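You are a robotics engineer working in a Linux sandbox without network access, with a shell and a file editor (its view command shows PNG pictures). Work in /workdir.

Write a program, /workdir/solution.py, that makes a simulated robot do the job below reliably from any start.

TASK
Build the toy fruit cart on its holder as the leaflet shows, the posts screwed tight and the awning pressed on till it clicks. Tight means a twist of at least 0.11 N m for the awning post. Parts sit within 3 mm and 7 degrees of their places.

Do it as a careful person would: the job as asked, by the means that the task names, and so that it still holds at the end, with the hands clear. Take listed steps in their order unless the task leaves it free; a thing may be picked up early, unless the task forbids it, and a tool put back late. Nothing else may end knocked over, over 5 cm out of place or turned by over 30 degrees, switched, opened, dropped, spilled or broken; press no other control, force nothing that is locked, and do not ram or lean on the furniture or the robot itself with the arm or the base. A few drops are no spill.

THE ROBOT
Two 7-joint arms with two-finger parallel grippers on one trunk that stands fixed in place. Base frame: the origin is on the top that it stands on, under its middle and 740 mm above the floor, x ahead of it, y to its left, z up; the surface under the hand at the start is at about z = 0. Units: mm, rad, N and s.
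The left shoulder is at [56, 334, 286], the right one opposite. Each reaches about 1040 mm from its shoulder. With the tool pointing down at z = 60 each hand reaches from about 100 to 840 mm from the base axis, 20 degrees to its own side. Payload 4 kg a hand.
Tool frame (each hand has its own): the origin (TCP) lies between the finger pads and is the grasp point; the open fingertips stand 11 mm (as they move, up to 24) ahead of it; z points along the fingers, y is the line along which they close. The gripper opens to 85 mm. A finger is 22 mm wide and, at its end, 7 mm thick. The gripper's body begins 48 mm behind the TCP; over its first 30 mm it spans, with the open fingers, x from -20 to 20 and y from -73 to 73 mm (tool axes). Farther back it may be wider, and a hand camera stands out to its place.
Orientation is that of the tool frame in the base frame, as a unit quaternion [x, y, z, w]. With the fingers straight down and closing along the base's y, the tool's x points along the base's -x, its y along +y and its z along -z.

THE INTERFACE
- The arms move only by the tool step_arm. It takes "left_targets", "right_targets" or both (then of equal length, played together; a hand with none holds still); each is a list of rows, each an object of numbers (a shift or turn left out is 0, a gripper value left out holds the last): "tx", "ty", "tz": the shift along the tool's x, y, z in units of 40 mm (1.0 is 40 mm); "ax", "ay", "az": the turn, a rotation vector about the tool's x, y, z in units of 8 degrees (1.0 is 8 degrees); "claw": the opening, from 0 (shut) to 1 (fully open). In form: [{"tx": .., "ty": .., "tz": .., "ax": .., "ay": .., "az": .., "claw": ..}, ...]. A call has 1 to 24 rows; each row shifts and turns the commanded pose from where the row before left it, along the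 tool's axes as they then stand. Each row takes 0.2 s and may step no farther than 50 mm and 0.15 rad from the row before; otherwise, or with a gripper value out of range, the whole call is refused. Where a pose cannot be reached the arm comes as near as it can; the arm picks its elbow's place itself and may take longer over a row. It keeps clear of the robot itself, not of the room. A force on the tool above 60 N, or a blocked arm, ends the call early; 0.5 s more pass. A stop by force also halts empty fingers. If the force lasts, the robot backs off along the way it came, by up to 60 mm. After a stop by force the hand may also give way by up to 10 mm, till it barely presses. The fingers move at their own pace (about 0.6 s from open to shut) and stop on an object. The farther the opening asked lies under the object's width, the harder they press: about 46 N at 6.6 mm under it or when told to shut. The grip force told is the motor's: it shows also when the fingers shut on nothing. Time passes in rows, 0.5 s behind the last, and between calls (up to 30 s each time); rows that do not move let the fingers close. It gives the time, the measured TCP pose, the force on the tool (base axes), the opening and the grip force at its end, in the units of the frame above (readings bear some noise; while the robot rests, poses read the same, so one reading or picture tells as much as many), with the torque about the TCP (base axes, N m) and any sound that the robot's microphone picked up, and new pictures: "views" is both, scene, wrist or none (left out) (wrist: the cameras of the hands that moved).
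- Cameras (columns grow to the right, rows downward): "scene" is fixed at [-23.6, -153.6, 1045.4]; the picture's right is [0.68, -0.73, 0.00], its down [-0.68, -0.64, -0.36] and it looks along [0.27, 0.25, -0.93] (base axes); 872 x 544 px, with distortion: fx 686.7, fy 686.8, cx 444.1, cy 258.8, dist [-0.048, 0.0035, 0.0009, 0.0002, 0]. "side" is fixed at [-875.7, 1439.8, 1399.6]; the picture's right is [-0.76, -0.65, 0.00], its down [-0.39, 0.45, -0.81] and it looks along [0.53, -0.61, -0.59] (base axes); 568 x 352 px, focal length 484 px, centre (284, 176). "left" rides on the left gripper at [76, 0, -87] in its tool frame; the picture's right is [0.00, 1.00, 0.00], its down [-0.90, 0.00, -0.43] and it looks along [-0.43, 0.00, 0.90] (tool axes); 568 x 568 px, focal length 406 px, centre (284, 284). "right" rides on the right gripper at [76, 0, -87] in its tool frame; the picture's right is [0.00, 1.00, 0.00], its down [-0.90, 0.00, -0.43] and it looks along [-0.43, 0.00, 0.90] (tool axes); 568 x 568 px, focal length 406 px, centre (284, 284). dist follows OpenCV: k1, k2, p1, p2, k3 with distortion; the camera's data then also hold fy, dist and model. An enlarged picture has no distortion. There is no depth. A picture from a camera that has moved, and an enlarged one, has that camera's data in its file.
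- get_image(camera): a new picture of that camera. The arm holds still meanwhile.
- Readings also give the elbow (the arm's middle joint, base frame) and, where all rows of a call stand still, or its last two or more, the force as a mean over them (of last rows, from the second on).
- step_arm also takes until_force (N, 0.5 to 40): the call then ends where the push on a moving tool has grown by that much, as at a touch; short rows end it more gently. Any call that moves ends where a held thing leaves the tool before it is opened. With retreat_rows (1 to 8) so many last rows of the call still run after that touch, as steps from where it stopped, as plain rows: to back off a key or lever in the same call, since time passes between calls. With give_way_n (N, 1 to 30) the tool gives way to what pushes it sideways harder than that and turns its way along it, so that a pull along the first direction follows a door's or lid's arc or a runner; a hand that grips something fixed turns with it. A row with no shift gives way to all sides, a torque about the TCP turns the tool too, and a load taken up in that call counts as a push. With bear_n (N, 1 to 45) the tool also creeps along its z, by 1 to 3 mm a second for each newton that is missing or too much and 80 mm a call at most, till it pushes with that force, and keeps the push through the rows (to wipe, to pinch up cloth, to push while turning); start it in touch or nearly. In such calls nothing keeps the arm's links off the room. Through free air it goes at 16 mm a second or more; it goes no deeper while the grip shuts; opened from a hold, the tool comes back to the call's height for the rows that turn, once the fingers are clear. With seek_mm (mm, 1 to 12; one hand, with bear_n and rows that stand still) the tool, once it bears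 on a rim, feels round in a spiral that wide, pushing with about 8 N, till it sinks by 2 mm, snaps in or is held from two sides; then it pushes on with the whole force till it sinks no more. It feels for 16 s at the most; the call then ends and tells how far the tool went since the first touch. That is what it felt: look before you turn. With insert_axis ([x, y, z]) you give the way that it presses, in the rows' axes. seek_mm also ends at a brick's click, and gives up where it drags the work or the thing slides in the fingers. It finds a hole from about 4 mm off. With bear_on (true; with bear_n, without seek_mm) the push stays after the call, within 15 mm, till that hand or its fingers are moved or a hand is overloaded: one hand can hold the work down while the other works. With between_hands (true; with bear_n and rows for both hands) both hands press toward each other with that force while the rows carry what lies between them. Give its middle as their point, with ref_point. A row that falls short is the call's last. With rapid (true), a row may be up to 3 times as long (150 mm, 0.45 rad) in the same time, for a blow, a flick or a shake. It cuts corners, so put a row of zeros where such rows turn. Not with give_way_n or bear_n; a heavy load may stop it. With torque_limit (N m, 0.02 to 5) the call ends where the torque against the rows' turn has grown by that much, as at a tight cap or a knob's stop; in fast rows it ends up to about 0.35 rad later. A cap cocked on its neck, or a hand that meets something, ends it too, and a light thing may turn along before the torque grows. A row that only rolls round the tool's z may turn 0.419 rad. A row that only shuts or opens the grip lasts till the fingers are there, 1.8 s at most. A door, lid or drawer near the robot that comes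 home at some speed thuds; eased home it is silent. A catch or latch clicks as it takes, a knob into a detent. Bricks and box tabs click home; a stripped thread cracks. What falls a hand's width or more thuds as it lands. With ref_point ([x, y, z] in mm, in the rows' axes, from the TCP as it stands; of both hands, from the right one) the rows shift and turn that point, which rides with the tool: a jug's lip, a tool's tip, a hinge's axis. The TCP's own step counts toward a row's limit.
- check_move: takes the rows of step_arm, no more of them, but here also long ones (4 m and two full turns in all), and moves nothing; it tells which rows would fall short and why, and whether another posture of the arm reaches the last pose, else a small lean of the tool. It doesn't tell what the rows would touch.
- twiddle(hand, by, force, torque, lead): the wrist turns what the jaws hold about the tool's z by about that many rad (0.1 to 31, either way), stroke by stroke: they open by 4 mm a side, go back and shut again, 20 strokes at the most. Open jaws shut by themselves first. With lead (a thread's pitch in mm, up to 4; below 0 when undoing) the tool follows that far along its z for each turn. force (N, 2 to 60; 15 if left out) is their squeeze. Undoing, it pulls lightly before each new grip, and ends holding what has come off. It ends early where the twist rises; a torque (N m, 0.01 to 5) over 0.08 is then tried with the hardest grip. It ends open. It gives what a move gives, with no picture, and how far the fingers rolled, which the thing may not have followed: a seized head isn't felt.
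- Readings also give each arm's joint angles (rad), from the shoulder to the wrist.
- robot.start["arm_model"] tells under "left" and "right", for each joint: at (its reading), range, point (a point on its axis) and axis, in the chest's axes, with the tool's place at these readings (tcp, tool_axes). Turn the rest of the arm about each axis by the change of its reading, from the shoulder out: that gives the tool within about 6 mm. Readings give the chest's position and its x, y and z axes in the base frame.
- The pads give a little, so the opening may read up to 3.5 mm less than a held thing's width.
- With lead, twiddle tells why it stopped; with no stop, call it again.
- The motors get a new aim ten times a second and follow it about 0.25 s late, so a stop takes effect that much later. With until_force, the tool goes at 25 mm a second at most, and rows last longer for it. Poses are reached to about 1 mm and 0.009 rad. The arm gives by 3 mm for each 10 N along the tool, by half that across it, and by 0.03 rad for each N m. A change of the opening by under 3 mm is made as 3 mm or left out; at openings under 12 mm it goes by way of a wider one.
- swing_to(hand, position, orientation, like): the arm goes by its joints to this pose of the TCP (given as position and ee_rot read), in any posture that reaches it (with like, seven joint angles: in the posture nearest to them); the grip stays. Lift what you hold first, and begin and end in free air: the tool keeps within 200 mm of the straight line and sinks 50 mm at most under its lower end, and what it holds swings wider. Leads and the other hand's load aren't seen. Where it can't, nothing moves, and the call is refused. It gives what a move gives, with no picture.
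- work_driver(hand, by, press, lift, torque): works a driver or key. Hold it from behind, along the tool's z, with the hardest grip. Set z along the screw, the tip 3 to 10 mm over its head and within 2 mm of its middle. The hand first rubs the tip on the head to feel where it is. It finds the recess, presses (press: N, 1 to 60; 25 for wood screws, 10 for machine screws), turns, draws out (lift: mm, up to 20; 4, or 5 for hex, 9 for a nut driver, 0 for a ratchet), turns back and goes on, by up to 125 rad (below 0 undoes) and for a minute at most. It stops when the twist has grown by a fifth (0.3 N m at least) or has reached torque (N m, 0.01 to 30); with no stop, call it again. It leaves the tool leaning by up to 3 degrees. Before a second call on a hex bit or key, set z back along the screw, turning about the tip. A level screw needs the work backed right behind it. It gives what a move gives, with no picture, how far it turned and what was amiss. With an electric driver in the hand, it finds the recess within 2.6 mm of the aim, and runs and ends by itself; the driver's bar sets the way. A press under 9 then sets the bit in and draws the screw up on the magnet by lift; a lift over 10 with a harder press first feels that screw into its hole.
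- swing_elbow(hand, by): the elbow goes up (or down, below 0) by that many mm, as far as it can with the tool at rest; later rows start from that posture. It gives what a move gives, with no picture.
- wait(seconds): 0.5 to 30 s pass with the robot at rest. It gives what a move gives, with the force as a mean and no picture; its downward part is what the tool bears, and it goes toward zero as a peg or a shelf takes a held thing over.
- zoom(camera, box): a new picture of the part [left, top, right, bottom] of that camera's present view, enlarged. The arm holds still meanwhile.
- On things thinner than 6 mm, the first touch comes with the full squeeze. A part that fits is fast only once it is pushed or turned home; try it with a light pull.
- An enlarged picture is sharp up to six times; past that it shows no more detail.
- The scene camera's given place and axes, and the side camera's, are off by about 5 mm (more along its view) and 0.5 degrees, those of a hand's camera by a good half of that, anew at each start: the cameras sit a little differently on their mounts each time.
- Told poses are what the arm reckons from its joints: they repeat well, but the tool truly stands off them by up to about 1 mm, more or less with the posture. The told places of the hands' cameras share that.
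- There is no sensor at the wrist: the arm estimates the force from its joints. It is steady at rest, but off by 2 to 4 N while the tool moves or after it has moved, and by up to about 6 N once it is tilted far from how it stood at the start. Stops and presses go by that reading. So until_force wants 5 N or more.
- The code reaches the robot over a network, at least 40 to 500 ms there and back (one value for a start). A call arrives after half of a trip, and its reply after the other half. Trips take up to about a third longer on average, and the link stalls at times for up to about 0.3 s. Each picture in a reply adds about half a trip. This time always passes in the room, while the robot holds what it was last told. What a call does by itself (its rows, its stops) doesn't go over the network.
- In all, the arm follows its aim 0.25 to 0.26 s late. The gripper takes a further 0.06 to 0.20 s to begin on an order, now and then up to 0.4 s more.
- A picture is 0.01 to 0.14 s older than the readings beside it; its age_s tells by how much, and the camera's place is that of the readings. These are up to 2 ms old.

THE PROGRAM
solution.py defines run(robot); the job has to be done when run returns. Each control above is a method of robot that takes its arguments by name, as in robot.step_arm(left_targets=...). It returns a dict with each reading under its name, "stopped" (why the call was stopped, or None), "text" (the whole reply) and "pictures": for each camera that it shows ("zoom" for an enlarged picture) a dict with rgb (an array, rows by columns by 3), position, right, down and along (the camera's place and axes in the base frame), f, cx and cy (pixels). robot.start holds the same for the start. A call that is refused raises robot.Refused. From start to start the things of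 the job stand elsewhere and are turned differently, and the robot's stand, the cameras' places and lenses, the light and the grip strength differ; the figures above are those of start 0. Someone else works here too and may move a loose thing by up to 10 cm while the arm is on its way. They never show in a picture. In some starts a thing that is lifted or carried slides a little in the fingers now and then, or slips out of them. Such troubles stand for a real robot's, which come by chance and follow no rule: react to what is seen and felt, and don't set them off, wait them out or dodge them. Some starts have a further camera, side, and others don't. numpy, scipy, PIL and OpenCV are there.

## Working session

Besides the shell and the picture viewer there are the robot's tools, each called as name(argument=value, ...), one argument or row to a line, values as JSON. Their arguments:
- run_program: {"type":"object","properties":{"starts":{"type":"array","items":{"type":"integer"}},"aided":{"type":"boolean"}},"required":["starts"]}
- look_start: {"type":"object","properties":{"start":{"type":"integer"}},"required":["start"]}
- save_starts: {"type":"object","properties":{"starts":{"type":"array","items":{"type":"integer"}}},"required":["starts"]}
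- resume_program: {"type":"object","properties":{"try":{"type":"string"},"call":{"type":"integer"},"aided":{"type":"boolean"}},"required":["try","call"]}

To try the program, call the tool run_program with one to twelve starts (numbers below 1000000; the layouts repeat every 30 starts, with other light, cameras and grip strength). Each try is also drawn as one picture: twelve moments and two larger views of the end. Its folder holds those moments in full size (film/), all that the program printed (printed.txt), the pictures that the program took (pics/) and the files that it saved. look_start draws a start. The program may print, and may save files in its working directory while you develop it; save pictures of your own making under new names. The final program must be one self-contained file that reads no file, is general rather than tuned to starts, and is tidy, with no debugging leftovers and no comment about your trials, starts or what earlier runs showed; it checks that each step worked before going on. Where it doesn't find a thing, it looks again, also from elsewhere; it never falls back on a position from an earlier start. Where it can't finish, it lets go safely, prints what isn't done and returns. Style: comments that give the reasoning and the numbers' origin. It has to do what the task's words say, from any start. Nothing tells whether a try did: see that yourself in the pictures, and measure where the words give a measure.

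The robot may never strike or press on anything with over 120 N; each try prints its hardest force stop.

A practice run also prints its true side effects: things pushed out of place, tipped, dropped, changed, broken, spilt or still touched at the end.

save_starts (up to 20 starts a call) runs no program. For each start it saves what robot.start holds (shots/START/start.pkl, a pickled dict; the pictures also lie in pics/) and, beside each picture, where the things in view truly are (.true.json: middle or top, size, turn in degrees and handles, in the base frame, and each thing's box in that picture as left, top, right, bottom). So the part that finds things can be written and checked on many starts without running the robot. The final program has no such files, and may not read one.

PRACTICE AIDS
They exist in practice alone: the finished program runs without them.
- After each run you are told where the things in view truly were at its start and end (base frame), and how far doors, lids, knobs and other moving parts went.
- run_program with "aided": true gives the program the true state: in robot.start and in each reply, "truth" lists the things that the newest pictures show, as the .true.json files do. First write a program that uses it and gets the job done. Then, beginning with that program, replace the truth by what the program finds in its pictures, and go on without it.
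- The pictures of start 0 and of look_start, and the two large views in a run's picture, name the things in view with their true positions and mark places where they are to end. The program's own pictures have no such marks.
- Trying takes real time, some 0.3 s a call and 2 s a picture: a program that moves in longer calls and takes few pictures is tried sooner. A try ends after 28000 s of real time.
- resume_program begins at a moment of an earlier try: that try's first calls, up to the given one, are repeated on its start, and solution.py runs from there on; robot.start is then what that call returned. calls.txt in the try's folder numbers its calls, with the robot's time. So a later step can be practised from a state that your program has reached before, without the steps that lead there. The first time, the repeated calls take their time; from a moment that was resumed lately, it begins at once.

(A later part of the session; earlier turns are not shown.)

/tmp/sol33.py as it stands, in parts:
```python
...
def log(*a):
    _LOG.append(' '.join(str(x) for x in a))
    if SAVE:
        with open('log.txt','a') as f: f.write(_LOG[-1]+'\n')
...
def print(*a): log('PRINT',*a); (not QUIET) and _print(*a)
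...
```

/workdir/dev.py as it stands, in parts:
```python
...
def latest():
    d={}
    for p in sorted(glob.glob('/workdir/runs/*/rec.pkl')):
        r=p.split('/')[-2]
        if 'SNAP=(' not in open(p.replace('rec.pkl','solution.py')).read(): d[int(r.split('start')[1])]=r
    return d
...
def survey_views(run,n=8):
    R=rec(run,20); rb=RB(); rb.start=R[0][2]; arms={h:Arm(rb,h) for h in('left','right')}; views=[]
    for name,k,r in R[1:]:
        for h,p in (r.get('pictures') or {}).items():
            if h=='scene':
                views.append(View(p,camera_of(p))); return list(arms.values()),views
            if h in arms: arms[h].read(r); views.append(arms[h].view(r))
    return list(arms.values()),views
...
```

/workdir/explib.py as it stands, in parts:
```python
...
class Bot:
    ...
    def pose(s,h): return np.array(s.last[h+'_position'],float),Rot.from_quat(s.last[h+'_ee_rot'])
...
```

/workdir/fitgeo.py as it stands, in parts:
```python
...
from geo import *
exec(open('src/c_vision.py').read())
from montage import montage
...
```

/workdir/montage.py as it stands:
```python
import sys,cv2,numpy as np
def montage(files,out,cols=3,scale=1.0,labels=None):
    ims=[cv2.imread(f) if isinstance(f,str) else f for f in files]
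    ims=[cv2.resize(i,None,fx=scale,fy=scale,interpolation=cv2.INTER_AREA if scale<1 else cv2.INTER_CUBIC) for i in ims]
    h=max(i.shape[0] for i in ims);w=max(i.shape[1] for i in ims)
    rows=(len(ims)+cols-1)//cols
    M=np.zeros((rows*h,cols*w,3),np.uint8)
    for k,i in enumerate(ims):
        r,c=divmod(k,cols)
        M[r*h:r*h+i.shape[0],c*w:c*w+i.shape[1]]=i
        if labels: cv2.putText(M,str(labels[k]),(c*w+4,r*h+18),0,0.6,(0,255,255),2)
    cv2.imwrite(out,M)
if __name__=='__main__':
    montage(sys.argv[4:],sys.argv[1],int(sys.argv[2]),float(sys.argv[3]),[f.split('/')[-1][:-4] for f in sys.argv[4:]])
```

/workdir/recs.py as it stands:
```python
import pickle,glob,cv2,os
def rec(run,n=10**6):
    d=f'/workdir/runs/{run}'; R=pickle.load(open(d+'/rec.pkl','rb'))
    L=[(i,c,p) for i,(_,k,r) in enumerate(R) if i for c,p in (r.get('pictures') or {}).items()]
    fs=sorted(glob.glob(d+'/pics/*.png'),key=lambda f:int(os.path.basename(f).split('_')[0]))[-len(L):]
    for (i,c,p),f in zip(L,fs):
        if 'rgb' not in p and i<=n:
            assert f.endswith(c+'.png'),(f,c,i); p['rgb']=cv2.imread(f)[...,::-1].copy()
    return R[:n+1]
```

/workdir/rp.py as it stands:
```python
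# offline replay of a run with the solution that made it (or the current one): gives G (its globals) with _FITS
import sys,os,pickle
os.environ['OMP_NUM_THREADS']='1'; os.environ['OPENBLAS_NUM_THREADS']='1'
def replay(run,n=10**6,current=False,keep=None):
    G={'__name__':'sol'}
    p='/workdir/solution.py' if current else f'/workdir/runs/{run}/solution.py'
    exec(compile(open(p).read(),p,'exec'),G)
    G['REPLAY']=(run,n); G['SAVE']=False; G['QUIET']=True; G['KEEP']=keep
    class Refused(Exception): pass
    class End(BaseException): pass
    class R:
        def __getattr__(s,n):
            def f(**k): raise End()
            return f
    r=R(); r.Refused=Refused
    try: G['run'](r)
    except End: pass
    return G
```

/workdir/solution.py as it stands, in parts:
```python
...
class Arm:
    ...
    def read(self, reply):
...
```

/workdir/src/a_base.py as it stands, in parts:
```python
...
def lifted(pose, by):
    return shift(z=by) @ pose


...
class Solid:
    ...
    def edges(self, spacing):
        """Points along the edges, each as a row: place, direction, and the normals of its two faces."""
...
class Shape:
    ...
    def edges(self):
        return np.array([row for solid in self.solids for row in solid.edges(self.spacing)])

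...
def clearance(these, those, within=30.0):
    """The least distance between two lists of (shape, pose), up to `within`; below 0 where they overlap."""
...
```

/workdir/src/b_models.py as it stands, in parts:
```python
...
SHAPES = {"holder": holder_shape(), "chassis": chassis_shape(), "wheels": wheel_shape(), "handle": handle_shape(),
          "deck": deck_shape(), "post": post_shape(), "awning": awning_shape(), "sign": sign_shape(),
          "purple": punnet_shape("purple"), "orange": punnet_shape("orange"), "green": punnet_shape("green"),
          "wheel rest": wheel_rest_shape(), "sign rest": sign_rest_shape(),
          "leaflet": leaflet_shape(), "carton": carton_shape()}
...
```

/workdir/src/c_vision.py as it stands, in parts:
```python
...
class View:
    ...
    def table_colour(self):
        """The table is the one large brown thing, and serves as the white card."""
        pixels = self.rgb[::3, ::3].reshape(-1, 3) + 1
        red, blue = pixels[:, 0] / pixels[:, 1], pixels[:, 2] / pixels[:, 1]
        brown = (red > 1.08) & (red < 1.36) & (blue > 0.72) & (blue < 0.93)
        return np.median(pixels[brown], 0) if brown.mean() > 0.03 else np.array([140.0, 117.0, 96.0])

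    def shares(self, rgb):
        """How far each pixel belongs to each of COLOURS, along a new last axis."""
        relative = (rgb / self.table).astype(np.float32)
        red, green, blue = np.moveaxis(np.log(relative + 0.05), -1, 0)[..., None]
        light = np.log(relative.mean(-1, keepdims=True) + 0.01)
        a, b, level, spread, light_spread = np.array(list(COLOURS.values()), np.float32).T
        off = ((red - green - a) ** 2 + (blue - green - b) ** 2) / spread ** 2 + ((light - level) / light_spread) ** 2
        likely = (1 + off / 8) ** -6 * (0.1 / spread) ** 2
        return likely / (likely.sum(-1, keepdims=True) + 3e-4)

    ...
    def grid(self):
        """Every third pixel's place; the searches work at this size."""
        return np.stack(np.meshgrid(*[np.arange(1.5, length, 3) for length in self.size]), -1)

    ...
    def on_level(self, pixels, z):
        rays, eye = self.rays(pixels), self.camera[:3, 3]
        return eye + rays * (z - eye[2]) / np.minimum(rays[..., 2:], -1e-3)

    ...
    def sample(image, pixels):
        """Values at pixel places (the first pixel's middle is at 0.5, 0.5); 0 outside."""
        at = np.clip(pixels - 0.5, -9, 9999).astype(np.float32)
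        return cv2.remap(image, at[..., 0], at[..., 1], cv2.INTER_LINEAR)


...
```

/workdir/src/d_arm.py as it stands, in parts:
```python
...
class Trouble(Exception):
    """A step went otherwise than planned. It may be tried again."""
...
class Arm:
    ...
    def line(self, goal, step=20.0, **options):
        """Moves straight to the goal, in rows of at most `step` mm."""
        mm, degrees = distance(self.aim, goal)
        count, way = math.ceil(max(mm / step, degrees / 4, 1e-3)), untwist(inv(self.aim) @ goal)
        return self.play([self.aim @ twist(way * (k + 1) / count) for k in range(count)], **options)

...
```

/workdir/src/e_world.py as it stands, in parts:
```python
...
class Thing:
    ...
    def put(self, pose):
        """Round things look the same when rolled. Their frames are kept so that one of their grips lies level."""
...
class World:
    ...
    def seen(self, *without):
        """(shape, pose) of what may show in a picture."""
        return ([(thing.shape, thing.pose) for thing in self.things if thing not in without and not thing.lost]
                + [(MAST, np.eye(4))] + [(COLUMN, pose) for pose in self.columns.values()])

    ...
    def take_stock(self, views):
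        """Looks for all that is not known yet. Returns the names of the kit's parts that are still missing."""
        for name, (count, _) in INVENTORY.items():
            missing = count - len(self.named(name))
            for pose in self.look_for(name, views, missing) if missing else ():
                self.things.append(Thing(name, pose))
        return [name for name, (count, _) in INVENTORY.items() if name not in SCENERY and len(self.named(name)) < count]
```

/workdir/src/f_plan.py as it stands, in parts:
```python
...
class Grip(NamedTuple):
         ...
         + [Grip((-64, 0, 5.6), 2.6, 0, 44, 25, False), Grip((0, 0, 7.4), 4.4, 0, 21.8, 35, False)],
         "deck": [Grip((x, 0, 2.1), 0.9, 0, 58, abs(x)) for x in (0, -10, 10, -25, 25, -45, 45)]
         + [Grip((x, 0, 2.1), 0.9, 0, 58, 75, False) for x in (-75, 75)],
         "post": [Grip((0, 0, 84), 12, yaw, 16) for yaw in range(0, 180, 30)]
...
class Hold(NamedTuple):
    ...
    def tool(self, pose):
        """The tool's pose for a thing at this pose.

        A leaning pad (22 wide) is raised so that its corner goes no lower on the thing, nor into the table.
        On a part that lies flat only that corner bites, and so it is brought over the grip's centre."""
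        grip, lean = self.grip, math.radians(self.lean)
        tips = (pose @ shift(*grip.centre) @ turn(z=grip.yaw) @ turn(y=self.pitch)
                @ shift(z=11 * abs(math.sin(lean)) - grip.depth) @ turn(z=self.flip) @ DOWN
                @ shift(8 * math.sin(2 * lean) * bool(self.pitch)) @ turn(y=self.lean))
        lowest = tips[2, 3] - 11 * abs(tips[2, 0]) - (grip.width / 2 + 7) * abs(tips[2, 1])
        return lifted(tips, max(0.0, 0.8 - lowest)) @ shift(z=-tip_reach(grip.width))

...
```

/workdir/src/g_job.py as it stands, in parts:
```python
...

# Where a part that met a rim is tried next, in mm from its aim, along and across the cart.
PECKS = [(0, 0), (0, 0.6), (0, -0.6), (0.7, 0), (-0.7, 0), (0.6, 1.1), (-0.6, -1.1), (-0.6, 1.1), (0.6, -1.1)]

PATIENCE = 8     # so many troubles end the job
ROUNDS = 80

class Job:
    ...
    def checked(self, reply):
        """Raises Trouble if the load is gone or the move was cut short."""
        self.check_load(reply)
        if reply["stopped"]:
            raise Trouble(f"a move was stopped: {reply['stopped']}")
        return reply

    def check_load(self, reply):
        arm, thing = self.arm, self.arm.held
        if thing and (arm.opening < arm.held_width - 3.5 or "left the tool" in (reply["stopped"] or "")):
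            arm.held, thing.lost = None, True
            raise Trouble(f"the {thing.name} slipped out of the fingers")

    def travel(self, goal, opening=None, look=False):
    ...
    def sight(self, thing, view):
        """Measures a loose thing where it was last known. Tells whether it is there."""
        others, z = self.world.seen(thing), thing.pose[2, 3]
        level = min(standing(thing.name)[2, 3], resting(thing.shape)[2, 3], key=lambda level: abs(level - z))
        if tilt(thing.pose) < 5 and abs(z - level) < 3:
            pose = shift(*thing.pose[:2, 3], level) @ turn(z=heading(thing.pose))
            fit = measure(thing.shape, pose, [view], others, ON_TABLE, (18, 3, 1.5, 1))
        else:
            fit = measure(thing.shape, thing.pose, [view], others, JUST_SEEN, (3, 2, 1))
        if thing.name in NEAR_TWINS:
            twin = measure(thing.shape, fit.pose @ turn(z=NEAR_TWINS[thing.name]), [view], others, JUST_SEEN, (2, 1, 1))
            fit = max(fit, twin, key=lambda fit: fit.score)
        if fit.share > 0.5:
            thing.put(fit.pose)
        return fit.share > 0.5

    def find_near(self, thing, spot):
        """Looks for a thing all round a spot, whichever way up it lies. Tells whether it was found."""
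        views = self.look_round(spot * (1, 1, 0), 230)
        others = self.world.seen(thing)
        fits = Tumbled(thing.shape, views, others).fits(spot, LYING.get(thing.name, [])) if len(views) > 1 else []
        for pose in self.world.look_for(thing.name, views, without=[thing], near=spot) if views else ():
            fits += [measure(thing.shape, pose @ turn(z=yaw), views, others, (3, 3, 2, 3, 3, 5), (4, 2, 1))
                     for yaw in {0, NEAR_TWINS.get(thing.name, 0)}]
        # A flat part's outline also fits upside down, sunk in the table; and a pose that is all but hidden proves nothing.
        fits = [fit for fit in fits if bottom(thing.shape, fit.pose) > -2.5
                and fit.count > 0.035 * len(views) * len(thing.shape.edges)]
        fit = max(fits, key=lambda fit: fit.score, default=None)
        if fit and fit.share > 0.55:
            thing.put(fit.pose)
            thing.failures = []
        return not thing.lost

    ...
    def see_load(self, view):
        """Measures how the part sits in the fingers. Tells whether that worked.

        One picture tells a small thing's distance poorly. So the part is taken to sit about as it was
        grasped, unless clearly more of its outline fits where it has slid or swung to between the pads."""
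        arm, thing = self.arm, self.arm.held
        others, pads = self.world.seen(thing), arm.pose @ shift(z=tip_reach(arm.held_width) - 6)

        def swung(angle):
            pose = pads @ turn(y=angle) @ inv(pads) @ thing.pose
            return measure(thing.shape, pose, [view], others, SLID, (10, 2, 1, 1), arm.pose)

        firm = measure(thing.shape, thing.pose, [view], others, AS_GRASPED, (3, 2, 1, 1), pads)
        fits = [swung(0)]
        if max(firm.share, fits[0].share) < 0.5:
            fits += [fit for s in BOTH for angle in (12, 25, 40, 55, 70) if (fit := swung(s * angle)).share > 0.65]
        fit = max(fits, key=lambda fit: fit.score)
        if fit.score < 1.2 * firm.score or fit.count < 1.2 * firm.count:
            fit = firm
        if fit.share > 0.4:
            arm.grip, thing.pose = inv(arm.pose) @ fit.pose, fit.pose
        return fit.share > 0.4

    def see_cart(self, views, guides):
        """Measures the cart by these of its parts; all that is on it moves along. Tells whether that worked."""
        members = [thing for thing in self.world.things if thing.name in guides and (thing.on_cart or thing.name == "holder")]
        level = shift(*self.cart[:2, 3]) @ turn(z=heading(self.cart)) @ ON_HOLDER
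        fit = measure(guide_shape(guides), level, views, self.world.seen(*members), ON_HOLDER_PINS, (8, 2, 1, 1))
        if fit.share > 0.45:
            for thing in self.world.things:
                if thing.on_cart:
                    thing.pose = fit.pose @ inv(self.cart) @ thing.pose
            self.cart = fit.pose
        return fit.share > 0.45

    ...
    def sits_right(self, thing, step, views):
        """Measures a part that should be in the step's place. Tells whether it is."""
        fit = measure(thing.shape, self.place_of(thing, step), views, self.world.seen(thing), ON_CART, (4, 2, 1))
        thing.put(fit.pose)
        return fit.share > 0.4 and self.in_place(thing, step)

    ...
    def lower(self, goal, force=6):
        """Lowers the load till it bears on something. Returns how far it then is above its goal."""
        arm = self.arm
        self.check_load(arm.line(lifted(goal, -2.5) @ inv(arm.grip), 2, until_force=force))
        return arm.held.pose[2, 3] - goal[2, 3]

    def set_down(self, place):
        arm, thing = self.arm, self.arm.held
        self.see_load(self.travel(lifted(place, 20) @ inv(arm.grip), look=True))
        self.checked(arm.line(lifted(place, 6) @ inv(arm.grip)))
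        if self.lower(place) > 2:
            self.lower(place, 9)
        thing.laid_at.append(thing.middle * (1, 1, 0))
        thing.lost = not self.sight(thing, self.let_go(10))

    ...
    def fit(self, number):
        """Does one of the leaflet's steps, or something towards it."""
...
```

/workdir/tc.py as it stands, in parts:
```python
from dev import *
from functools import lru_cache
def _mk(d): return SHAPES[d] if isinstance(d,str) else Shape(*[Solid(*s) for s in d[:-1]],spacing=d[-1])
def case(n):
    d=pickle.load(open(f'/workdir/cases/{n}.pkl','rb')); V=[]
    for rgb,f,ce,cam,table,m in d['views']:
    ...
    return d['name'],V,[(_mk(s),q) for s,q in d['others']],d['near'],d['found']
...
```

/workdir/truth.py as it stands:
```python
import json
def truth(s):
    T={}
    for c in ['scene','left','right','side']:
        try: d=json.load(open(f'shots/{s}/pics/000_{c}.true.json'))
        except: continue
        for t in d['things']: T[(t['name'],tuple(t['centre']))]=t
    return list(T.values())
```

```bash
cd /workdir && cat > q6.py <<'E'
from dev import *
L=latest()
def geo(v):
    px=v.sample(v.rgb,v.grid).reshape(-1,3)+1; P=v.on_level(v.grid.reshape(-1,2),0)
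    red,blue=px[:,0]/px[:,1],px[:,2]/px[:,1]
    ok=(P[:,0]>0)&(P[:,0]<550)&(np.abs(P[:,1])<500)
    brown=(red>1.1)&(red<1.4)&(blue>0.68)&(blue<0.9)&ok
    return np.median(px[brown],0),brown.mean()
for s in sorted(L):
    arms,views=survey_views(L[s])
    for k,v in enumerate(views[:9]):
        g,n=geo(v); d=np.log(v.table[[0,2]]/v.table[1])-np.log(g[[0,2]]/g[1])
        if np.abs(d).max()>0.02 or n<0.08 or s in (53,54,55): print(s,k,g,v.table,np.log(g[[0,2]]/g[1]),d,f'{n:.2f}')
E
python3 q6.py | head -70
```

```text
0 3 [138.64 115.63  93.65] [133.24 109.29  86.48] [ 0.18 -0.21] [ 0.02 -0.02] 0.56
11 1 [121.02 107.7   92.62] [126.42 113.69  99.79] [ 0.12 -0.15] [-0.01  0.02] 0.26
19 5 [151.65 125.66  99.82] [137.12 111.35  86.82] [ 0.19 -0.23] [ 0.02 -0.02] 0.41
53 0 [117.51  95.04  76.66] [117.23  94.89  76.52] [ 0.21 -0.21] [-0. -0.] 0.46
53 1 [116.85  96.45  79.1 ] [116.3   95.96  78.55] [ 0.19 -0.2 ] [ 0. -0.] 0.41
53 2 [126.49 103.99  84.86] [126.33 103.9   84.96] [ 0.2 -0.2] [-0.  0.] 0.54
53 3 [115.6   93.56  74.86] [113.24  91.31  73.26] [ 0.21 -0.22] [0. 0.] 0.50
53 4 [151.84 123.83  98.08] [144.61 117.04  92.59] [ 0.2  -0.23] [ 0.01 -0.  ] 0.50
53 5 [155.8  127.49 101.6 ] [144.98 118.34  93.72] [ 0.2  -0.23] [ 0.   -0.01] 0.44
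53 6 [141.59 116.48  93.84] [140.48 115.64  93.53] [ 0.2  -0.22] [-0.  0.] 0.55
53 7 [158.25 131.09 106.46] [150.82 123.28  98.71] [ 0.19 -0.21] [ 0.01 -0.01] 0.53
53 8 [135.13 106.87  76.16] [138.35 116.83  89.9 ] [ 0.23 -0.34] [-0.07  0.08] 0.23
54 0 [117.19  95.04  77.34] [117.    94.86  77.25] [ 0.21 -0.21] [0. 0.] 0.47
54 1 [133.57 109.84  90.86] [133.5  109.79  90.81] [ 0.2  -0.19] [-0.  0.] 0.44
54 2 [142.01 116.45  95.93] [141.74 116.35  96.04] [ 0.2  -0.19] [-0.  0.] 0.53
54 3 [128.23 103.95  83.42] [125.61 101.92  82.58] [ 0.21 -0.22] [-0.    0.01] 0.53
54 4 [235.71 195.14 159.33] [228.61 189.16 155.03] [ 0.19 -0.2 ] [0. 0.] 0.45
54 5 [238.89 197.72 161.68] [234.44 193.44 157.93] [ 0.19 -0.2 ] [ 0. -0.] 0.40
54 6 [218.07 181.9  150.02] [218.95 182.87 151.14] [ 0.18 -0.19] [-0.  0.] 0.51
54 7 [211.91 177.93 148.55] [206.75 172.44 143.15] [ 0.17 -0.18] [ 0.01 -0.01] 0.56
54 8 [131.5  107.42  86.71] [132.83 108.86  88.19] [ 0.2  -0.21] [-0.  0.] 0.35
55 0 [110.78  91.75  73.7 ] [104.35  86.38  68.83] [ 0.19 -0.22] [ 0.   -0.01] 0.47
55 1 [129.8  107.77  86.95] [119.09  98.5   78.3 ] [ 0.19 -0.21] [ 0.   -0.01] 0.43
55 2 [132.93 111.42  90.94] [134.23 112.81  92.44] [ 0.18 -0.2 ] [-0.  0.] 0.51
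55 3 [137.87 115.75  95.24] [128.65 107.43  87.27] [ 0.17 -0.2 ] [ 0.01 -0.01] 0.50
55 4 [110.31  90.51  72.51] [110.29  90.54  72.62] [ 0.2  -0.22] [-0.  0.] 0.43
55 5 [115.12  96.01  78.67] [115.04  96.02  78.85] [ 0.18 -0.2 ] [-0.  0.] 0.40
55 6 [120.21  99.59  80.89] [121.5  100.95  82.77] [ 0.19 -0.21] [-0.    0.01] 0.51
55 7 [108.62  89.26  70.99] [107.83  88.63  70.84] [ 0.2  -0.23] [-0.  0.] 0.45
55 8 [134.73 104.25  80.06] [134.16 113.47  94.89] [ 0.26 -0.26] [-0.09  0.09] 0.17
59 7 [126.7  106.72  88.22] [121.8  101.47  82.19] [ 0.17 -0.19] [ 0.01 -0.02] 0.56
59 8 [126.66 101.92  79.23] [121.97  99.67  79.12] [ 0.22 -0.25] [-0.02  0.02] 0.14
```

```bash
cd /workdir && cat sl.py tt.py sf.py mkcases.py; ls cases | wc -l
```

```text
import glob,re,sys,collections
rows=[]
for p in sorted(glob.glob('runs/02[7-9]_*/log.txt')+glob.glob('runs/0[3-9]*_*/log.txt')):
    run=p.split('/')[1]
    if len(sys.argv)>1 and run<sys.argv[1]: continue
    L=open(p).read().split('\n'); ctx='';n=0;k=0;last=''
    for i,l in enumerate(L):
        if l.startswith('#'): n=l.split()[0]; last=l
        if l.startswith('== '): ctx=l.split()[1]; k=0
        if l.startswith('   see_load') and i+1<len(L) and L[i+1].startswith('   swung'):
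            def ps(l):
                m=re.search(r'(\w+) \[.*d\[(.*)\] share (\S+) score (\S+) fit(\d+)',l); return m[1],[float(x) for x in m[2].split()],float(m[3]),float(m[4]),m[5]
            a=ps(l); b=ps(L[i+1]); k+=1
            rows.append((run,n,ctx,k,a,b))
c=collections.Counter(); t=collections.Counter()
for run,n,ctx,k,a,b in rows:
    t[a[0]]+=1
    if b[3]>=1.2*a[3] and b[2]>0.4:
        c[a[0]]+=1
        if a[0]!='sign' or (ctx=='aim' and k==1 and abs(b[1][4])<3): print(run,n,ctx,k,a[0],'firm',[round(a[1][j],1) for j in (0,2,4)],a[2],a[3],'loose',[round(b[1][j],1) for j in (0,2,4)],b[2],b[3],'f',a[4])
print({k:(c[k],t[k]) for k in t})
if len(sys.argv)<2:
  print('big')
  for run,n,ctx,k,a,b in rows:
    if a[0]!='sign' and (max(abs(x) for x in a[1][:3])>1.5 or abs(a[1][4])>1.5 or a[2]<0.6): print(run,n,ctx,k,a[0],'firm',[round(a[1][j],1) for j in (0,1,2,4)],a[2],a[3],'loose',[round(b[1][j],1) for j in (0,2,4)],b[2],b[3],'f',a[4])
from tc import *
def agree(sh,a,b):
    A,B=carry(a,sh.skin),carry(b,sh.skin); return np.percentile(cKDTree(B).query(A)[0],95)
sel=[n for n in CASES if not sys.argv[1:] or any(a in n for a in sys.argv[1:])]
if os.environ.get('H'): sel=sel[int(os.environ['H'])::2]
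for n in sel:
    name,V,o,near,found=case(n); sh=SHAPES[name]; t=time.time()
    T=Tumbled(sh,V,o); t1=time.time()-t; fits=T.fits(near,LYING.get(name,[])); t2=time.time()-t
    if not fits: print(n,name,len(V),'NO LUMP',found is not None); continue
    k=max(range(len(fits)),key=lambda k:fits[k].score*(bottom(sh,fits[k].pose)>-2.5)); f=fits[k]
    ref=''
    if found is not None:
        g=measure(sh,found,V,o,(2,2,2,2,2,2),(2,1)); ref=f"ref {g.share:.2f} {g.score:.2f} t{tilt(found):.0f} rate {T.rate(found[None,:3,:3],carry(found,sh.middle)[None])[0]:.2f} diff {agree(sh,f.pose,found):.1f}"
    print(n,name,len(V),f"k{k} {f.share:.2f} {f.score:.2f} c{f.count/len(sh.edges):.2f} t{tilt(f.pose):.0f} b{bottom(sh,f.pose):.1f} {carry(f.pose,sh.middle).round()} |",ref,f"{t1:.0f} {t2:.0f}s",flush=True)
# show fits of a run: sf.py run fit fit ...
from dev import *
from rp import replay
run=sys.argv[1]; c=f'/tmp/fits_{run}.pkl'
G=replay(run,int(os.environ.get("N",10**6)),keep=[int(k.rstrip("f")) for k in sys.argv[2:]]); ims=[]
for k in sys.argv[2:]:
    shape,p,views,others=G['_FITS'][int(k.rstrip('f'))]
    if k.endswith('f'): im=bgr(views[0].rgb); draw(im,shape,p,views[0],others); ims.append(im)
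    else: ims.append(crop(shape,p,views[0],others,600))
montage(ims,'v/a.png',2 if len(ims)<5 else 3,1 if len(ims)<5 else 0.75,sys.argv[2:])
# extracts the inputs of every search near a spot: mkcases.py run N
import sys,os,pickle,time
os.environ['OMP_NUM_THREADS']='1'; os.environ['OPENBLAS_NUM_THREADS']='1'
run=sys.argv[1]; n=int(sys.argv[2])
G={'__name__':'sol'}; p=f'/workdir/runs/{run}/solution.py'; exec(compile(open(p).read(),p,'exec'),G)
G['REPLAY']=(run,n); G['SAVE']=False; G['QUIET']=True; G['KEEP']=[]
class End(BaseException): pass
class R:
    class Refused(Exception): pass
    def __getattr__(s,n):
        def f(**k): raise End()
        return f
def nm(sh): return ([k for k,v in G['SHAPES'].items() if v is sh] or [[(s.corners,s.paint,[h.corners for h in s.holes]) for s in sh.solids]+[sh.spacing]])[0]
_t=G['Tumbled'].fits; _f=G['Job'].find_near; last={}
def t(self,near,*a):
    shape,views,others=self.shape,self.views,self.others
    last['d']=dict(name=nm(shape),near=near,views=[(v.rgb.round().astype('uint8'),v.f,v.centre,v.camera,v.table,[(nm(s),q) for s,q in v.masks]) for v in views],others=[(nm(s),q) for s,q in others])
    return _t(self,near,*a)
def f(self,thing,spot,*a):
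    r=_f(self,thing,spot,*a)
    if 'd' in last: pickle.dump(dict(last.pop('d'),found=thing.pose if r else None),open(f'/workdir/cases/{run}_{len(G["_REC"])-1}.pkl','wb'))
    return r
G['Tumbled'].fits=t; G['Job'].find_near=f
try: G['run'](R())
except End: pass
print(run,G['_LOG'][-1][:200])
45
```

```bash
cd /workdir && grep -n "see_cart" runs/034_start49/log.txt | cut -c1-140 | head -12; N=129 timeout 500 python3 sf.py 034_start49 62 65
```

```text
76:   see_cart guide [345.0 -70.3 16.0 y-90.1 t0.2] d[ 0.4  -1.18 -0.05  0.16  0.13  0.09] share 0.62 score 0.21 fit9
104:   see_cart guide [345.2 -69.4 16.0 y-90.0 t0.2] d[ 0.26  0.91 -0.04 -0.24 -0.02  0.05] share 0.91 score 0.24 fit18
131:   see_cart guide [345.6 -69.2 16.2 y-90.0 t0.3] d[ 0.41  0.12  0.24  0.29 -0.05  0.02] share 0.87 score 0.30 fit27
162:   see_cart guide [345.3 -69.2 15.9 y-89.8 t0.1] d[-0.35 -0.06 -0.15  0.07 -0.1   0.19] share 0.78 score 0.27 fit36
199:   see_cart guide [345.4 -69.4 16.3 y-90.2 t0.1] d[ 0.05 -0.15  0.29  0.1  -0.06 -0.37] share 0.61 score 0.23 fit54
218:   see_cart guide [345.0 -69.1 15.7 y-90.3 t0.2] d[-0.3   0.26 -0.33 -0.08  0.21 -0.1 ] share 0.45 score 0.21 fit62
222:   see_cart guide [345.6 -69.1 16.1 y-90.1 t0.4] d[ 0.34  0.26  0.14 -0.08  0.34  0.04] share 0.39 score 0.21 fit65
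241:   see_cart guide [345.5 -69.4 16.0 y-90.2 t0.1] d[ 0.05 -0.09  0.02  0.08 -0.03 -0.01] share 0.64 score 0.22 fit69
259:   see_cart guide [345.7 -69.0 15.9 y-90.2 t0.3] d[ 0.17  0.43 -0.05  0.03 -0.3  -0.01] share 0.54 score 0.24 fit77
296:   see_cart guide [345.5 -69.4 16.4 y-90.2 t0.2] d[-0.31 -0.33  0.37 -0.13 -0.19 -0.05] share 0.72 score 0.32 fit96
334:   see_cart guide [345.6 -69.5 16.5 y-90.5 t0.3] d[ 0.09 -0.28  0.5   0.32  0.   -0.3 ] share 0.70 score 0.31 fit105
398:   see_cart guide [343.9 -69.9 16.7 y-90.5 t0.3] d[-1.59 -0.37  0.69  0.1   0.29  0.09] share 0.91 score 0.30 fit135
```

View /workdir/v/a.png

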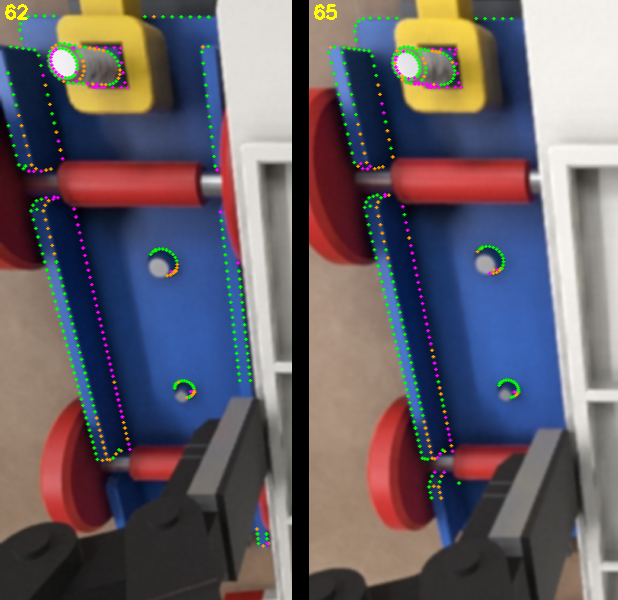

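```bash
cd /workdir && grep -H "see_load post" runs/03[34]_*/log.txt | awk '{for(i=1;i<=NF;i++) if($i=="share") print $(i+1), $1, $NF}' | sort -n | head -12; grep -h "see_load post" runs/03[34]_*/log.txt | wc -l; for n in chassis wheels handle deck post purple orange green awning sign; do echo -n "$n: "; grep -h "see_load $n" runs/03[34]_*/log.txt | awk '{for(i=1;i<=NF;i++) if($i=="share") print $(i+1)}' | sort -n | head -8 | tr '\n' ' '; echo; done;  for n in chassis wheels handle deck post purple orange green awning sign; do echo -n "sits $n: "; grep -h "sits_right $n" runs/03[34]_*/log.txt | awk '{for(i=1;i<=NF;i++) if($i=="share") print $(i+1)}' | sort -n | head -8 | tr '\n' ' '; echo; done; for n in chassis wheels handle deck post purple orange green awning sign; do echo -n "sight $n: "; grep -h "sight $n" runs/03[34]_*/log.txt | awk '{for(i=1;i<=NF;i++) if($i=="share") print $(i+1)}' | sort -n | head -8 | tr '\n' ' '; echo; done
```

```text
0.27 runs/033_start16/log.txt: fit91
0.34 runs/033_start15/log.txt: fit85
0.36 runs/033_start14/log.txt: fit105
0.37 runs/034_start53/log.txt: fit89
0.38 runs/034_start49/log.txt: fit118
0.39 runs/033_start17/log.txt: fit69
0.41 runs/033_start16/log.txt: fit79
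0.42 runs/034_start59/log.txt: fit90
0.47 runs/033_start14/log.txt: fit90
0.47 runs/033_start17/log.txt: fit67
0.47 runs/034_start55/log.txt: fit94
0.47 runs/034_start58/log.txt: fit71
85
chassis: 0.72 0.74 0.77 0.78 0.79 0.80 0.80 0.80 
wheels: 0.55 0.55 0.56 0.62 0.63 0.65 0.65 0.68 
handle: 0.35 0.36 0.39 0.40 0.44 0.44 0.44 0.45 
deck: 0.46 0.48 0.48 0.51 0.53 0.54 0.54 0.54 
post: 0.27 0.34 0.36 0.37 0.38 0.39 0.41 0.42 
purple: 0.54 0.58 0.59 0.60 0.62 0.63 0.64 0.65 
orange: 0.65 0.66 0.66 0.67 0.67 0.68 0.68 0.69 
green: 0.40 0.42 0.48 0.51 0.54 0.55 0.55 0.55 
awning: 0.94 0.95 0.95 0.95 0.95 0.96 0.96 0.97 
sign: 0.31 0.37 0.38 0.39 0.39 0.40 0.40 0.41 
sits chassis: 0.39 0.52 0.53 0.54 0.55 0.56 0.56 0.57 
sits wheels: 0.60 0.61 0.61 0.63 0.64 0.64 0.65 0.65 
sits handle: 0.50 0.51 0.52 0.62 0.63 0.63 0.65 0.65 
sits deck: 0.60 0.63 0.65 0.66 0.66 0.66 0.67 0.67 
sits post: 0.60 0.68 0.73 0.74 0.75 0.75 0.75 0.75 
sits purple: 0.57 0.62 0.63 0.63 0.63 0.63 0.64 0.64 
sits orange: 0.53 0.54 0.55 0.55 0.55 0.56 0.57 0.57 
sits green: 0.65 0.66 0.66 0.67 0.67 0.67 0.67 0.67 
sits awning: 0.99 0.99 0.99 0.99 0.99 0.99 0.99 1.00 
sits sign: 0.52 0.55 0.59 0.59 0.61 0.63 0.65 0.66 
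sight chassis: 0.76 0.77 0.78 0.78 0.78 0.78 0.78 0.79 
sight wheels: 0.16 0.68 0.70 0.75 0.76 0.76 0.77 0.78 
sight handle: 0.00 0.00 0.72 0.83 0.87 0.91 0.93 0.94 
sight deck: 0.95 0.97 0.97 0.97 0.97 0.97 0.97 0.98 
sight post: 0.91 0.97 0.98 0.98 0.99 0.99 0.99 0.99 
sight purple: 0.21 0.23 0.43 0.46 0.48 0.49 0.49 0.50 
sight orange: 0.11 0.13 0.45 0.45 0.45 0.46 0.46 0.46 
sight green: 0.41 0.42 0.46 0.47 0.48 0.50 0.51 0.51 
sight awning: 0.96 0.97 0.98 0.99 0.99 1.00 1.00 1.00 
sight sign: 0.06 0.12 0.26 0.27 0.39 0.50 0.51 0.91 
```

```bash
cd /workdir && grep -B3 -A3 "fit91$" runs/033_start16/log.txt | cut -c1-150; grep -B3 -A2 "fit85$" runs/033_start15/log.txt | cut -c1-150; grep -H "see_load handle" runs/03[34]_*/log.txt | awk '{for(i=1;i<=NF;i++) if($i=="share") print $(i+1), $1, $NF}' | sort -n | head -5; n=$(awk '/^#/{n=substr($1,2)} /fit91$/{print n}' runs/033_start16/log.txt); N=$((n+1)) timeout 500 python3 sf.py 033_start16 91 91f
```

```text
== insert post  
#179 step_arm right n11 {'until_force': 6} t=564 [345.7 -150.7 143.1 y89.3 t0.7] w16.0 F[-1.  -1.5 -0.8] M[ 0.23 -0.06  0.18] stopped in row 9 (right 
#180 get_image right n0 {'camera': 'right'}
   see_load post [345.4 -148.5 47.9 y89.5 t0.4] d[ 0.07 -0.07  0.07 -0.08  0.17  0.02] share 0.27 score 0.14 fit91
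   swung post [345.4 -148.2 46.6 y89.6 t0.2] d[-1.19 -0.05  1.37 -0.08  0.71 -0.03] share 0.26 score 0.15 fit92
   swung post [345.4 -122.7 44.2 y89.4 t14.0] d[-7.21  0.17  6.55 -0.08 -1.42 -0.01] share 0.19 score 0.10 fit93
   swung post [345.9 -115.8 56.2 y89.3 t25.6] d[ 0. -0. -0. -0.  0.  0.] share 0.00 score 0.00 fit94
== insert post  
#172 step_arm right n11 {'until_force': 6} t=527 [346.3 -51.4 143.9 y89.8 t0.2] w15.9 F[1.2 1.9 1.4] M[-0.2   0.13  0.23] stopped in row 10 (right han
#173 get_image right n0 {'camera': 'right'}
   see_load post [345.4 -51.5 47.3 y90.3 t0.1] d[-0.27  0.18 -0.05  0.01  0.12 -0.01] share 0.34 score 0.16 fit85
   swung post [345.4 -51.3 46.7 y90.3 t0.2] d[-0.92  0.16  0.55 -0.01  0.38 -0.02] share 0.33 score 0.16 fit86
   swung post [346.0 -27.3 45.1 y90.4 t13.7] d[-5.42 -0.47  4.29 -0.05 -1.48 -0.09] share 0.23 score 0.10 fit87
0.35 runs/034_start55/log.txt: fit40
0.36 runs/034_start49/log.txt: fit41
0.39 runs/033_start12/log.txt: fit78
0.40 runs/033_start14/log.txt: fit53
0.44 runs/033_start19/log.txt: fit41
```

View /workdir/v/a.png

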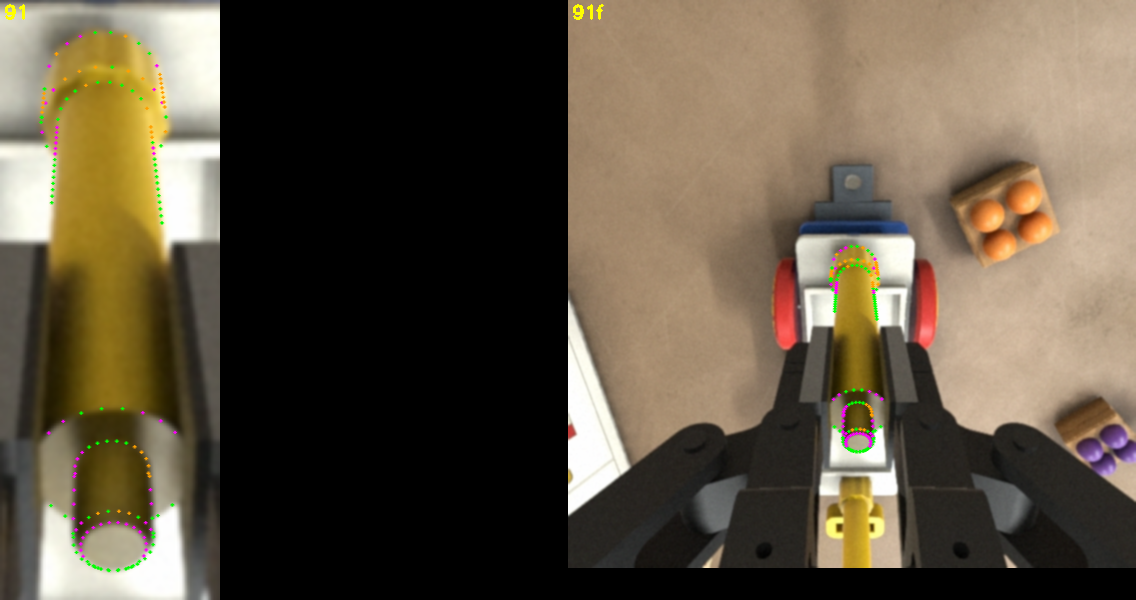

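```bash
cd /workdir && grep -H "sits_right" runs/02[6-9]_*/log.txt runs/03*_*/log.txt | awk '{for(i=1;i<=NF;i++) if($i=="share" && $(i+1)<0.5) print}' | sed 's/runs.//; s/.log.txt://; s/sits_right//' | cut -c1-150 | head -40
```

```text
026_start0    purple [344.9 122.9 42.9 y-89.5 t0.4] d[ 0.07 -0.57  0.56 -0.27 -0.2   0.04] share 0.37 score 0.24 fit72
026_start0    orange [345.4 80.2 42.6 y-89.9 t0.3] d[ 0.32  0.52  0.23  0.33  0.03 -0.35] share 0.34 score 0.22 fit73
026_start5    purple [294.8 23.3 42.4 y-89.9 t0.4] d[ 0.77 -0.64  0.54 -0.4  -0.   -0.07] share 0.39 score 0.25 fit80
026_start5    orange [294.2 -20.6 42.3 y90.0 t0.4] d[ 0.02 -0.56  0.41  0.04 -0.2  -0.19] share 0.33 score 0.19 fit81
026_start5    green [294.6 -64.8 42.4 y90.0 t0.1] d[ 0.28 -0.72  0.59 -0.14  0.04 -0.17] share 0.46 score 0.26 fit82
026_start6    handle [345.0 12.6 22.4 y-92.2 t3.7] d[-0.8   2.05  3.95  3.41  1.43 -0.42] share 0.12 score 0.09 fit23
026_start6    handle [344.6 9.6 23.4 y-91.5 t2.7] d[-1.35 -0.85  2.17  0.15  2.74 -0.24] share 0.13 score 0.06 fit25
026_start6    purple [345.8 -25.1 42.9 y-90.6 t0.5] d[ 0.48 -0.6   0.51 -0.14  0.18  0.14] share 0.33 score 0.24 fit129
026_start6    orange [345.3 -68.9 42.7 y89.4 t0.1] d[ 0.4  -0.49  0.29  0.04 -0.39  0.08] share 0.30 score 0.20 fit130
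026_start6    green [344.0 -112.1 42.8 y89.6 t0.2] d[-0.37  0.28  0.37  0.09 -0.49  0.32] share 0.47 score 0.27 fit131
034_start45    chassis [346.3 30.2 17.0 y-90.1 t0.3] d[ 0.38 -0.54  0.85 -0.25 -0.55 -0.31] share 0.39 score 0.13 fit88
```

```bash
cd /workdir && cat rp.py recs.py && cat > sl2.py <<'E'
# replays a run and lists, for each see_load, the summed closeness of the firm and the loose fits
import sys,os,pickle,time
os.environ['OMP_NUM_THREADS']='1'; os.environ['OPENBLAS_NUM_THREADS']='1'
import numpy as np
run=sys.argv[1]
G={'__name__':'sol'}; p=f'/workdir/runs/{run}/solution.py'; exec(compile(open(p).read(),p,'exec'),G)
G['REPLAY']=(run,10**6); G['SAVE']=False; G['QUIET']=True; G['KEEP']=[]
class End(BaseException): pass
class R:
    class Refused(Exception): pass
    def __getattr__(s,n):
        def f(**k): raise End()
        return f
last=[]; cl=G['Edges'].closeness
def c2(self,pose):
    r=cl(self,pose); last.append(r.sum()); return r
G['Edges'].closeness=c2
m=G['_measure']; cur=None; OUT=[]
def m2(shape,pose,*a):
    last.clear(); f=m(shape,pose,*a)
    if cur is not None: cur.append((f.pose,f.share,f.score,sum(last),getattr(f,'count',0)))
    return f
G['_measure']=m2
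sl=G['Job'].see_load
def s2(self,view):
    global cur
    cur=[]; before=self.arm.held.pose.copy(); r=sl(self,view)
    OUT.append((len(G['_REC'])-1,sys._getframe(1).f_code.co_name,self.arm.held.name,self.arm.pose.copy(),before,cur)); cur=None
    pickle.dump(OUT,open(f'/tmp/sl_{run}.pkl','wb')); return r
G['Job'].see_load=s2
try: G['run'](R())
except End: pass
print(run,len(OUT),G['_LOG'][-1][:100])
E
ls -d runs/03[34]_* | cut -d/ -f2 > /tmp/runs.txt; (cat /tmp/runs.txt | xargs -P2 -n1 python3 sl2.py > /tmp/sl2.out 2>&1 &)
```

```text
# offline replay of a run with the solution that made it (or the current one): gives G (its globals) with _FITS
import sys,os,pickle
os.environ['OMP_NUM_THREADS']='1'; os.environ['OPENBLAS_NUM_THREADS']='1'
def replay(run,n=10**6,current=False,keep=None):
    G={'__name__':'sol'}
    p='/workdir/solution.py' if current else f'/workdir/runs/{run}/solution.py'
    exec(compile(open(p).read(),p,'exec'),G)
    G['REPLAY']=(run,n); G['SAVE']=False; G['QUIET']=True; G['KEEP']=keep
    class Refused(Exception): pass
    class End(BaseException): pass
    class R:
        def __getattr__(s,n):
            def f(**k): raise End()
            return f
    r=R(); r.Refused=Refused
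    try: G['run'](r)
    except End: pass
    return G
import pickle,glob,cv2,os
def rec(run,n=10**6):
    d=f'/workdir/runs/{run}'; R=pickle.load(open(d+'/rec.pkl','rb'))
    L=[(i,c,p) for i,(_,k,r) in enumerate(R) if i for c,p in (r.get('pictures') or {}).items()]
    fs=sorted(glob.glob(d+'/pics/*.png'),key=lambda f:int(os.path.basename(f).split('_')[0]))[-len(L):]
    for (i,c,p),f in zip(L,fs):
        if 'rgb' not in p and i<=n:
            assert f.endswith(c+'.png'),(f,c,i); p['rgb']=cv2.imread(f)[...,::-1].copy()
    return R[:n+1]
```

```bash
cd /workdir && python3 - <<'E'
import re
def sub(p,a,b):
    s=open(p).read(); assert s.count(a)==1,(p,a,s.count(a)); open(p,'w').write(s.replace(a,b))
V='src/c_vision.py'
sub(V,'''        """The table is the one large brown thing, and serves as the white card."""
        pixels = self.rgb[::3, ::3].reshape(-1, 3) + 1
        red, blue = pixels[:, 0] / pixels[:, 1], pixels[:, 2] / pixels[:, 1]
        brown = (red > 1.08) & (red < 1.36) & (blue > 0.72) & (blue < 0.93)
''','''        """The table is the one large brown thing before the robot, and serves as the white card."""
        pixels = self.sample(self.rgb, self.grid) + 1
        red, blue = pixels[..., 0] / pixels[..., 1], pixels[..., 2] / pixels[..., 1]
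        ahead = np.all(np.abs(self.on_level(self.grid, 0) - (300, 0, 0)) < (350, 520, 1), axis=-1)
        brown = ahead & (red > 1.1) & (red < 1.4) & (blue > 0.68) & (blue < 0.9)
''')
sub(V,'''        off = ((red - green - a) ** 2''','''        burnt = (rgb[..., :1] > 250) & (rgb[..., 1:2] < 250)      # an overexposed red may truly be any higher
        red = np.where(burnt, np.maximum(red, green + a), red)
        off = ((red - green - a) ** 2''')
W='src/e_world.py'
sub(W,'''                self.things.append(Thing(name, pose))
        return''','''                # The carton is nearly the table's colour, and must not be imagined where something else stands.
                if name != "carton" or clearance([(SHAPES[name], pose)], self.seen()) > -5:
                    self.things.append(Thing(name, pose))
        return''')
P='src/f_plan.py'
sub(P,'''[Grip((x, 0, 2.1), 0.9, 0, 58, abs(x))''','''[Grip((x, 0, 2.1), 1.9, 0, 58, abs(x))''')
sub(P,'''[Grip((x, 0, 2.1), 0.9, 0, 58, 75, False)''','''[Grip((x, 0, 2.1), 1.9, 0, 58, 75, False)''')
sub(P,'max(0.0, 0.8 - lowest)','max(0.0, 0.2 - lowest)')
J='src/g_job.py'
sub(J,'''        if thing and (arm.opening < arm.held_width - 3.5 or "left the tool" in (reply["stopped"] or "")):
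            arm.held, thing.lost = None, True
            raise Trouble(f"the {thing.name} slipped out of the fingers")
''','''        if thing and (arm.opening < 3 or "left the tool" in (reply["stopped"] or "")):
            arm.held, thing.lost = None, True
            raise Trouble(f"the {thing.name} slipped out of the fingers")
        if thing and arm.opening < arm.held_width - 3.5:
            arm.held_width = arm.opening
            raise Trouble(f"the fingers slid to a narrower part of the {thing.name}")
''')
sub(J,'''        self.checked(arm.line(lifted(place, 6) @ inv(arm.grip)))
        if self.lower(place) > 2:''','''        if self.lower(place) > 2:''')
sub(J,'''        if fit.share > 0.4:
            arm.grip, thing.pose = inv(arm.pose) @ fit.pose, fit.pose
        return fit.share > 0.4''','''        if fit.share > CROWDED:
            arm.grip, thing.pose = inv(arm.pose) @ fit.pose, fit.pose
        return fit.share > CROWDED''')
sub(J,'''        if fit.share > 0.45:
            for thing''','''        if fit.share > CROWDED:
            for thing''')
sub(J,'''        return fit.share > 0.45''','''        return fit.share > CROWDED''')
sub(J,'''return fit.share > 0.4 and self.in_place''','''return fit.share > CROWDED and self.in_place''')
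sub(J,'''# Where a part that met a rim''','''# The share of a thing's outline that has to show for a fit to be believed: on the bare table, and between
# the fingers or on the cart, where shade and glare spoil many edges. A wrong pose gets about 0.15 by chance.
IN_THE_OPEN, CROWDED = 0.5, 0.27

# Where a part that met a rim''')
sub(J,'''        if fit.share > 0.5:
            thing.put(fit.pose)
        return fit.share > 0.5''','''        if fit.share > IN_THE_OPEN:
            thing.put(fit.pose)
        return fit.share > IN_THE_OPEN''')
sub(J,'''if fit and fit.share > 0.55:''','''if fit and fit.share > IN_THE_OPEN:''')
sub(J,'''PATIENCE = 8     # so many troubles end the job
ROUNDS = 80''','''PATIENCE = 8    # so many troubles end the job
ROUNDS = 80     # and so do so many attempts at steps: twelve are needed, and a few to clear the way''')
E
cat /tmp/sl2.out; grep -n "find_near" runs/03[0-4]_*/log.txt | wc -l
```

```text
EXC PicklingError("Can't pickle <class 'sol.Fit'>: import of module 'sol' failed")
033_start12 1 Traceback (most recent call last):
  File "/workdir/runs/033_start12/solution.py", line 2052, in run
EXC PicklingError("Can't pickle <class 'sol.Fit'>: import of module 'sol' failed")
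033_start14 1 Traceback (most recent call last):
  File "/workdir/runs/033_start14/solution.py", line 2052, in run
103
```

```bash
cd /workdir && pkill -f xargs; pkill -f sl2.py; sed -i "s/getattr(f,'count',0)/f._asdict().get('count',0)/" sl2.py && (cat /tmp/runs.txt | xargs -P2 -n1 python3 sl2.py > /tmp/sl2.out 2>&1 &) ; sleep 560; cat /tmp/sl2.out
```

```text
033_start12 43 #319 swing_to right n0  t=1026 [488.9 -239.0 790.8 y-167.8 t59.8] w85.1 F[-1.4 -1.6 -1.6] M[-0.07 -0
033_start14 52 #411 swing_to left n0  t=1221 [488.0 239.3 791.1 y167.7 t60.1] w85.1 F[-0.5  2.5  1. ] M[-0.14  0.18
033_start16 45 #334 swing_to right n0  t=1012 [488.5 -238.7 791.1 y-167.7 t60.1] w85.1 F[ 1.9 -1.4 -2.1] M[ 0.1  -0
033_start17 51 #361 swing_to right n0  t=1108 [488.3 -238.8 790.9 y-168.0 t59.9] w85.3 F[ 2.4  2.1 -2.4] M[ 0.06 -0
EXC RuntimeError('dev stop, thrice the same')
033_start15 46 Traceback (most recent call last):
  File "/workdir/runs/033_start15/solution.py", line 1989, in g
 
EXC RuntimeError('dev stop, thrice the same')
033_start19 44 Traceback (most recent call last):
  File "/workdir/runs/033_start19/solution.py", line 1989, in g
 
033_start21 42 #302 swing_to right n0  t=1030 [488.7 -239.0 790.8 y-168.2 t59.7] w85.0 F[ 0.7 -2.8  2.7] M[0.34 0.4
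033_start22 39 #302 swing_to right n0  t=949 [487.9 -239.5 791.6 y-168.1 t60.0] w85.3 F[-0.5  1.7  0.1] M[-0.45 -0.
EXC RuntimeError('dev stop')
034_start45 16 Traceback (most recent call last):
  File "/workdir/runs/034_start45/solution.py", line 2019, in g
 
034_start49 41 #305 swing_to right n0  t=950 [488.3 -239.6 790.7 y-167.8 t60.0] w85.2 F[-0.7  0.2  2.7] M[-0.01  0.
034_start54 0 #58 swing_to right n0  t=251 [488.1 -239.3 791.3 y-168.1 t59.9] w85.1 F[ 3.7 -2.9 -2.7] M[ 0.11 -0.2
EXC RuntimeError('dev stop, thrice the same')
034_start53 32 Traceback (most recent call last):
  File "/workdir/runs/034_start53/solution.py", line 2019, in g
 
034_start55 37 #278 swing_to right n0  t=949 [488.7 -238.7 791.1 y-168.0 t59.8] w85.2 F[ 0.9  1.7 -1.2] M[-0.04  0.
034_start56 37 #295 swing_to right n0  t=988 [488.1 -239.3 791.2 y-168.3 t60.1] w85.1 F[-1.8  0.2 -1.4] M[-0.07 -0.
034_start58 40 #317 swing_to right n0  t=1046 [488.7 -239.1 791.7 y-167.9 t59.7] w85.3 F[-1.2 -1.8  0.6] M[ 0.43 -0
034_start59 41 #285 swing_to right n0  t=906 [488.9 -238.7 790.5 y-167.6 t59.7] w85.0 F[-0.2  0.2 -0.9] M[-0.12  0.
```

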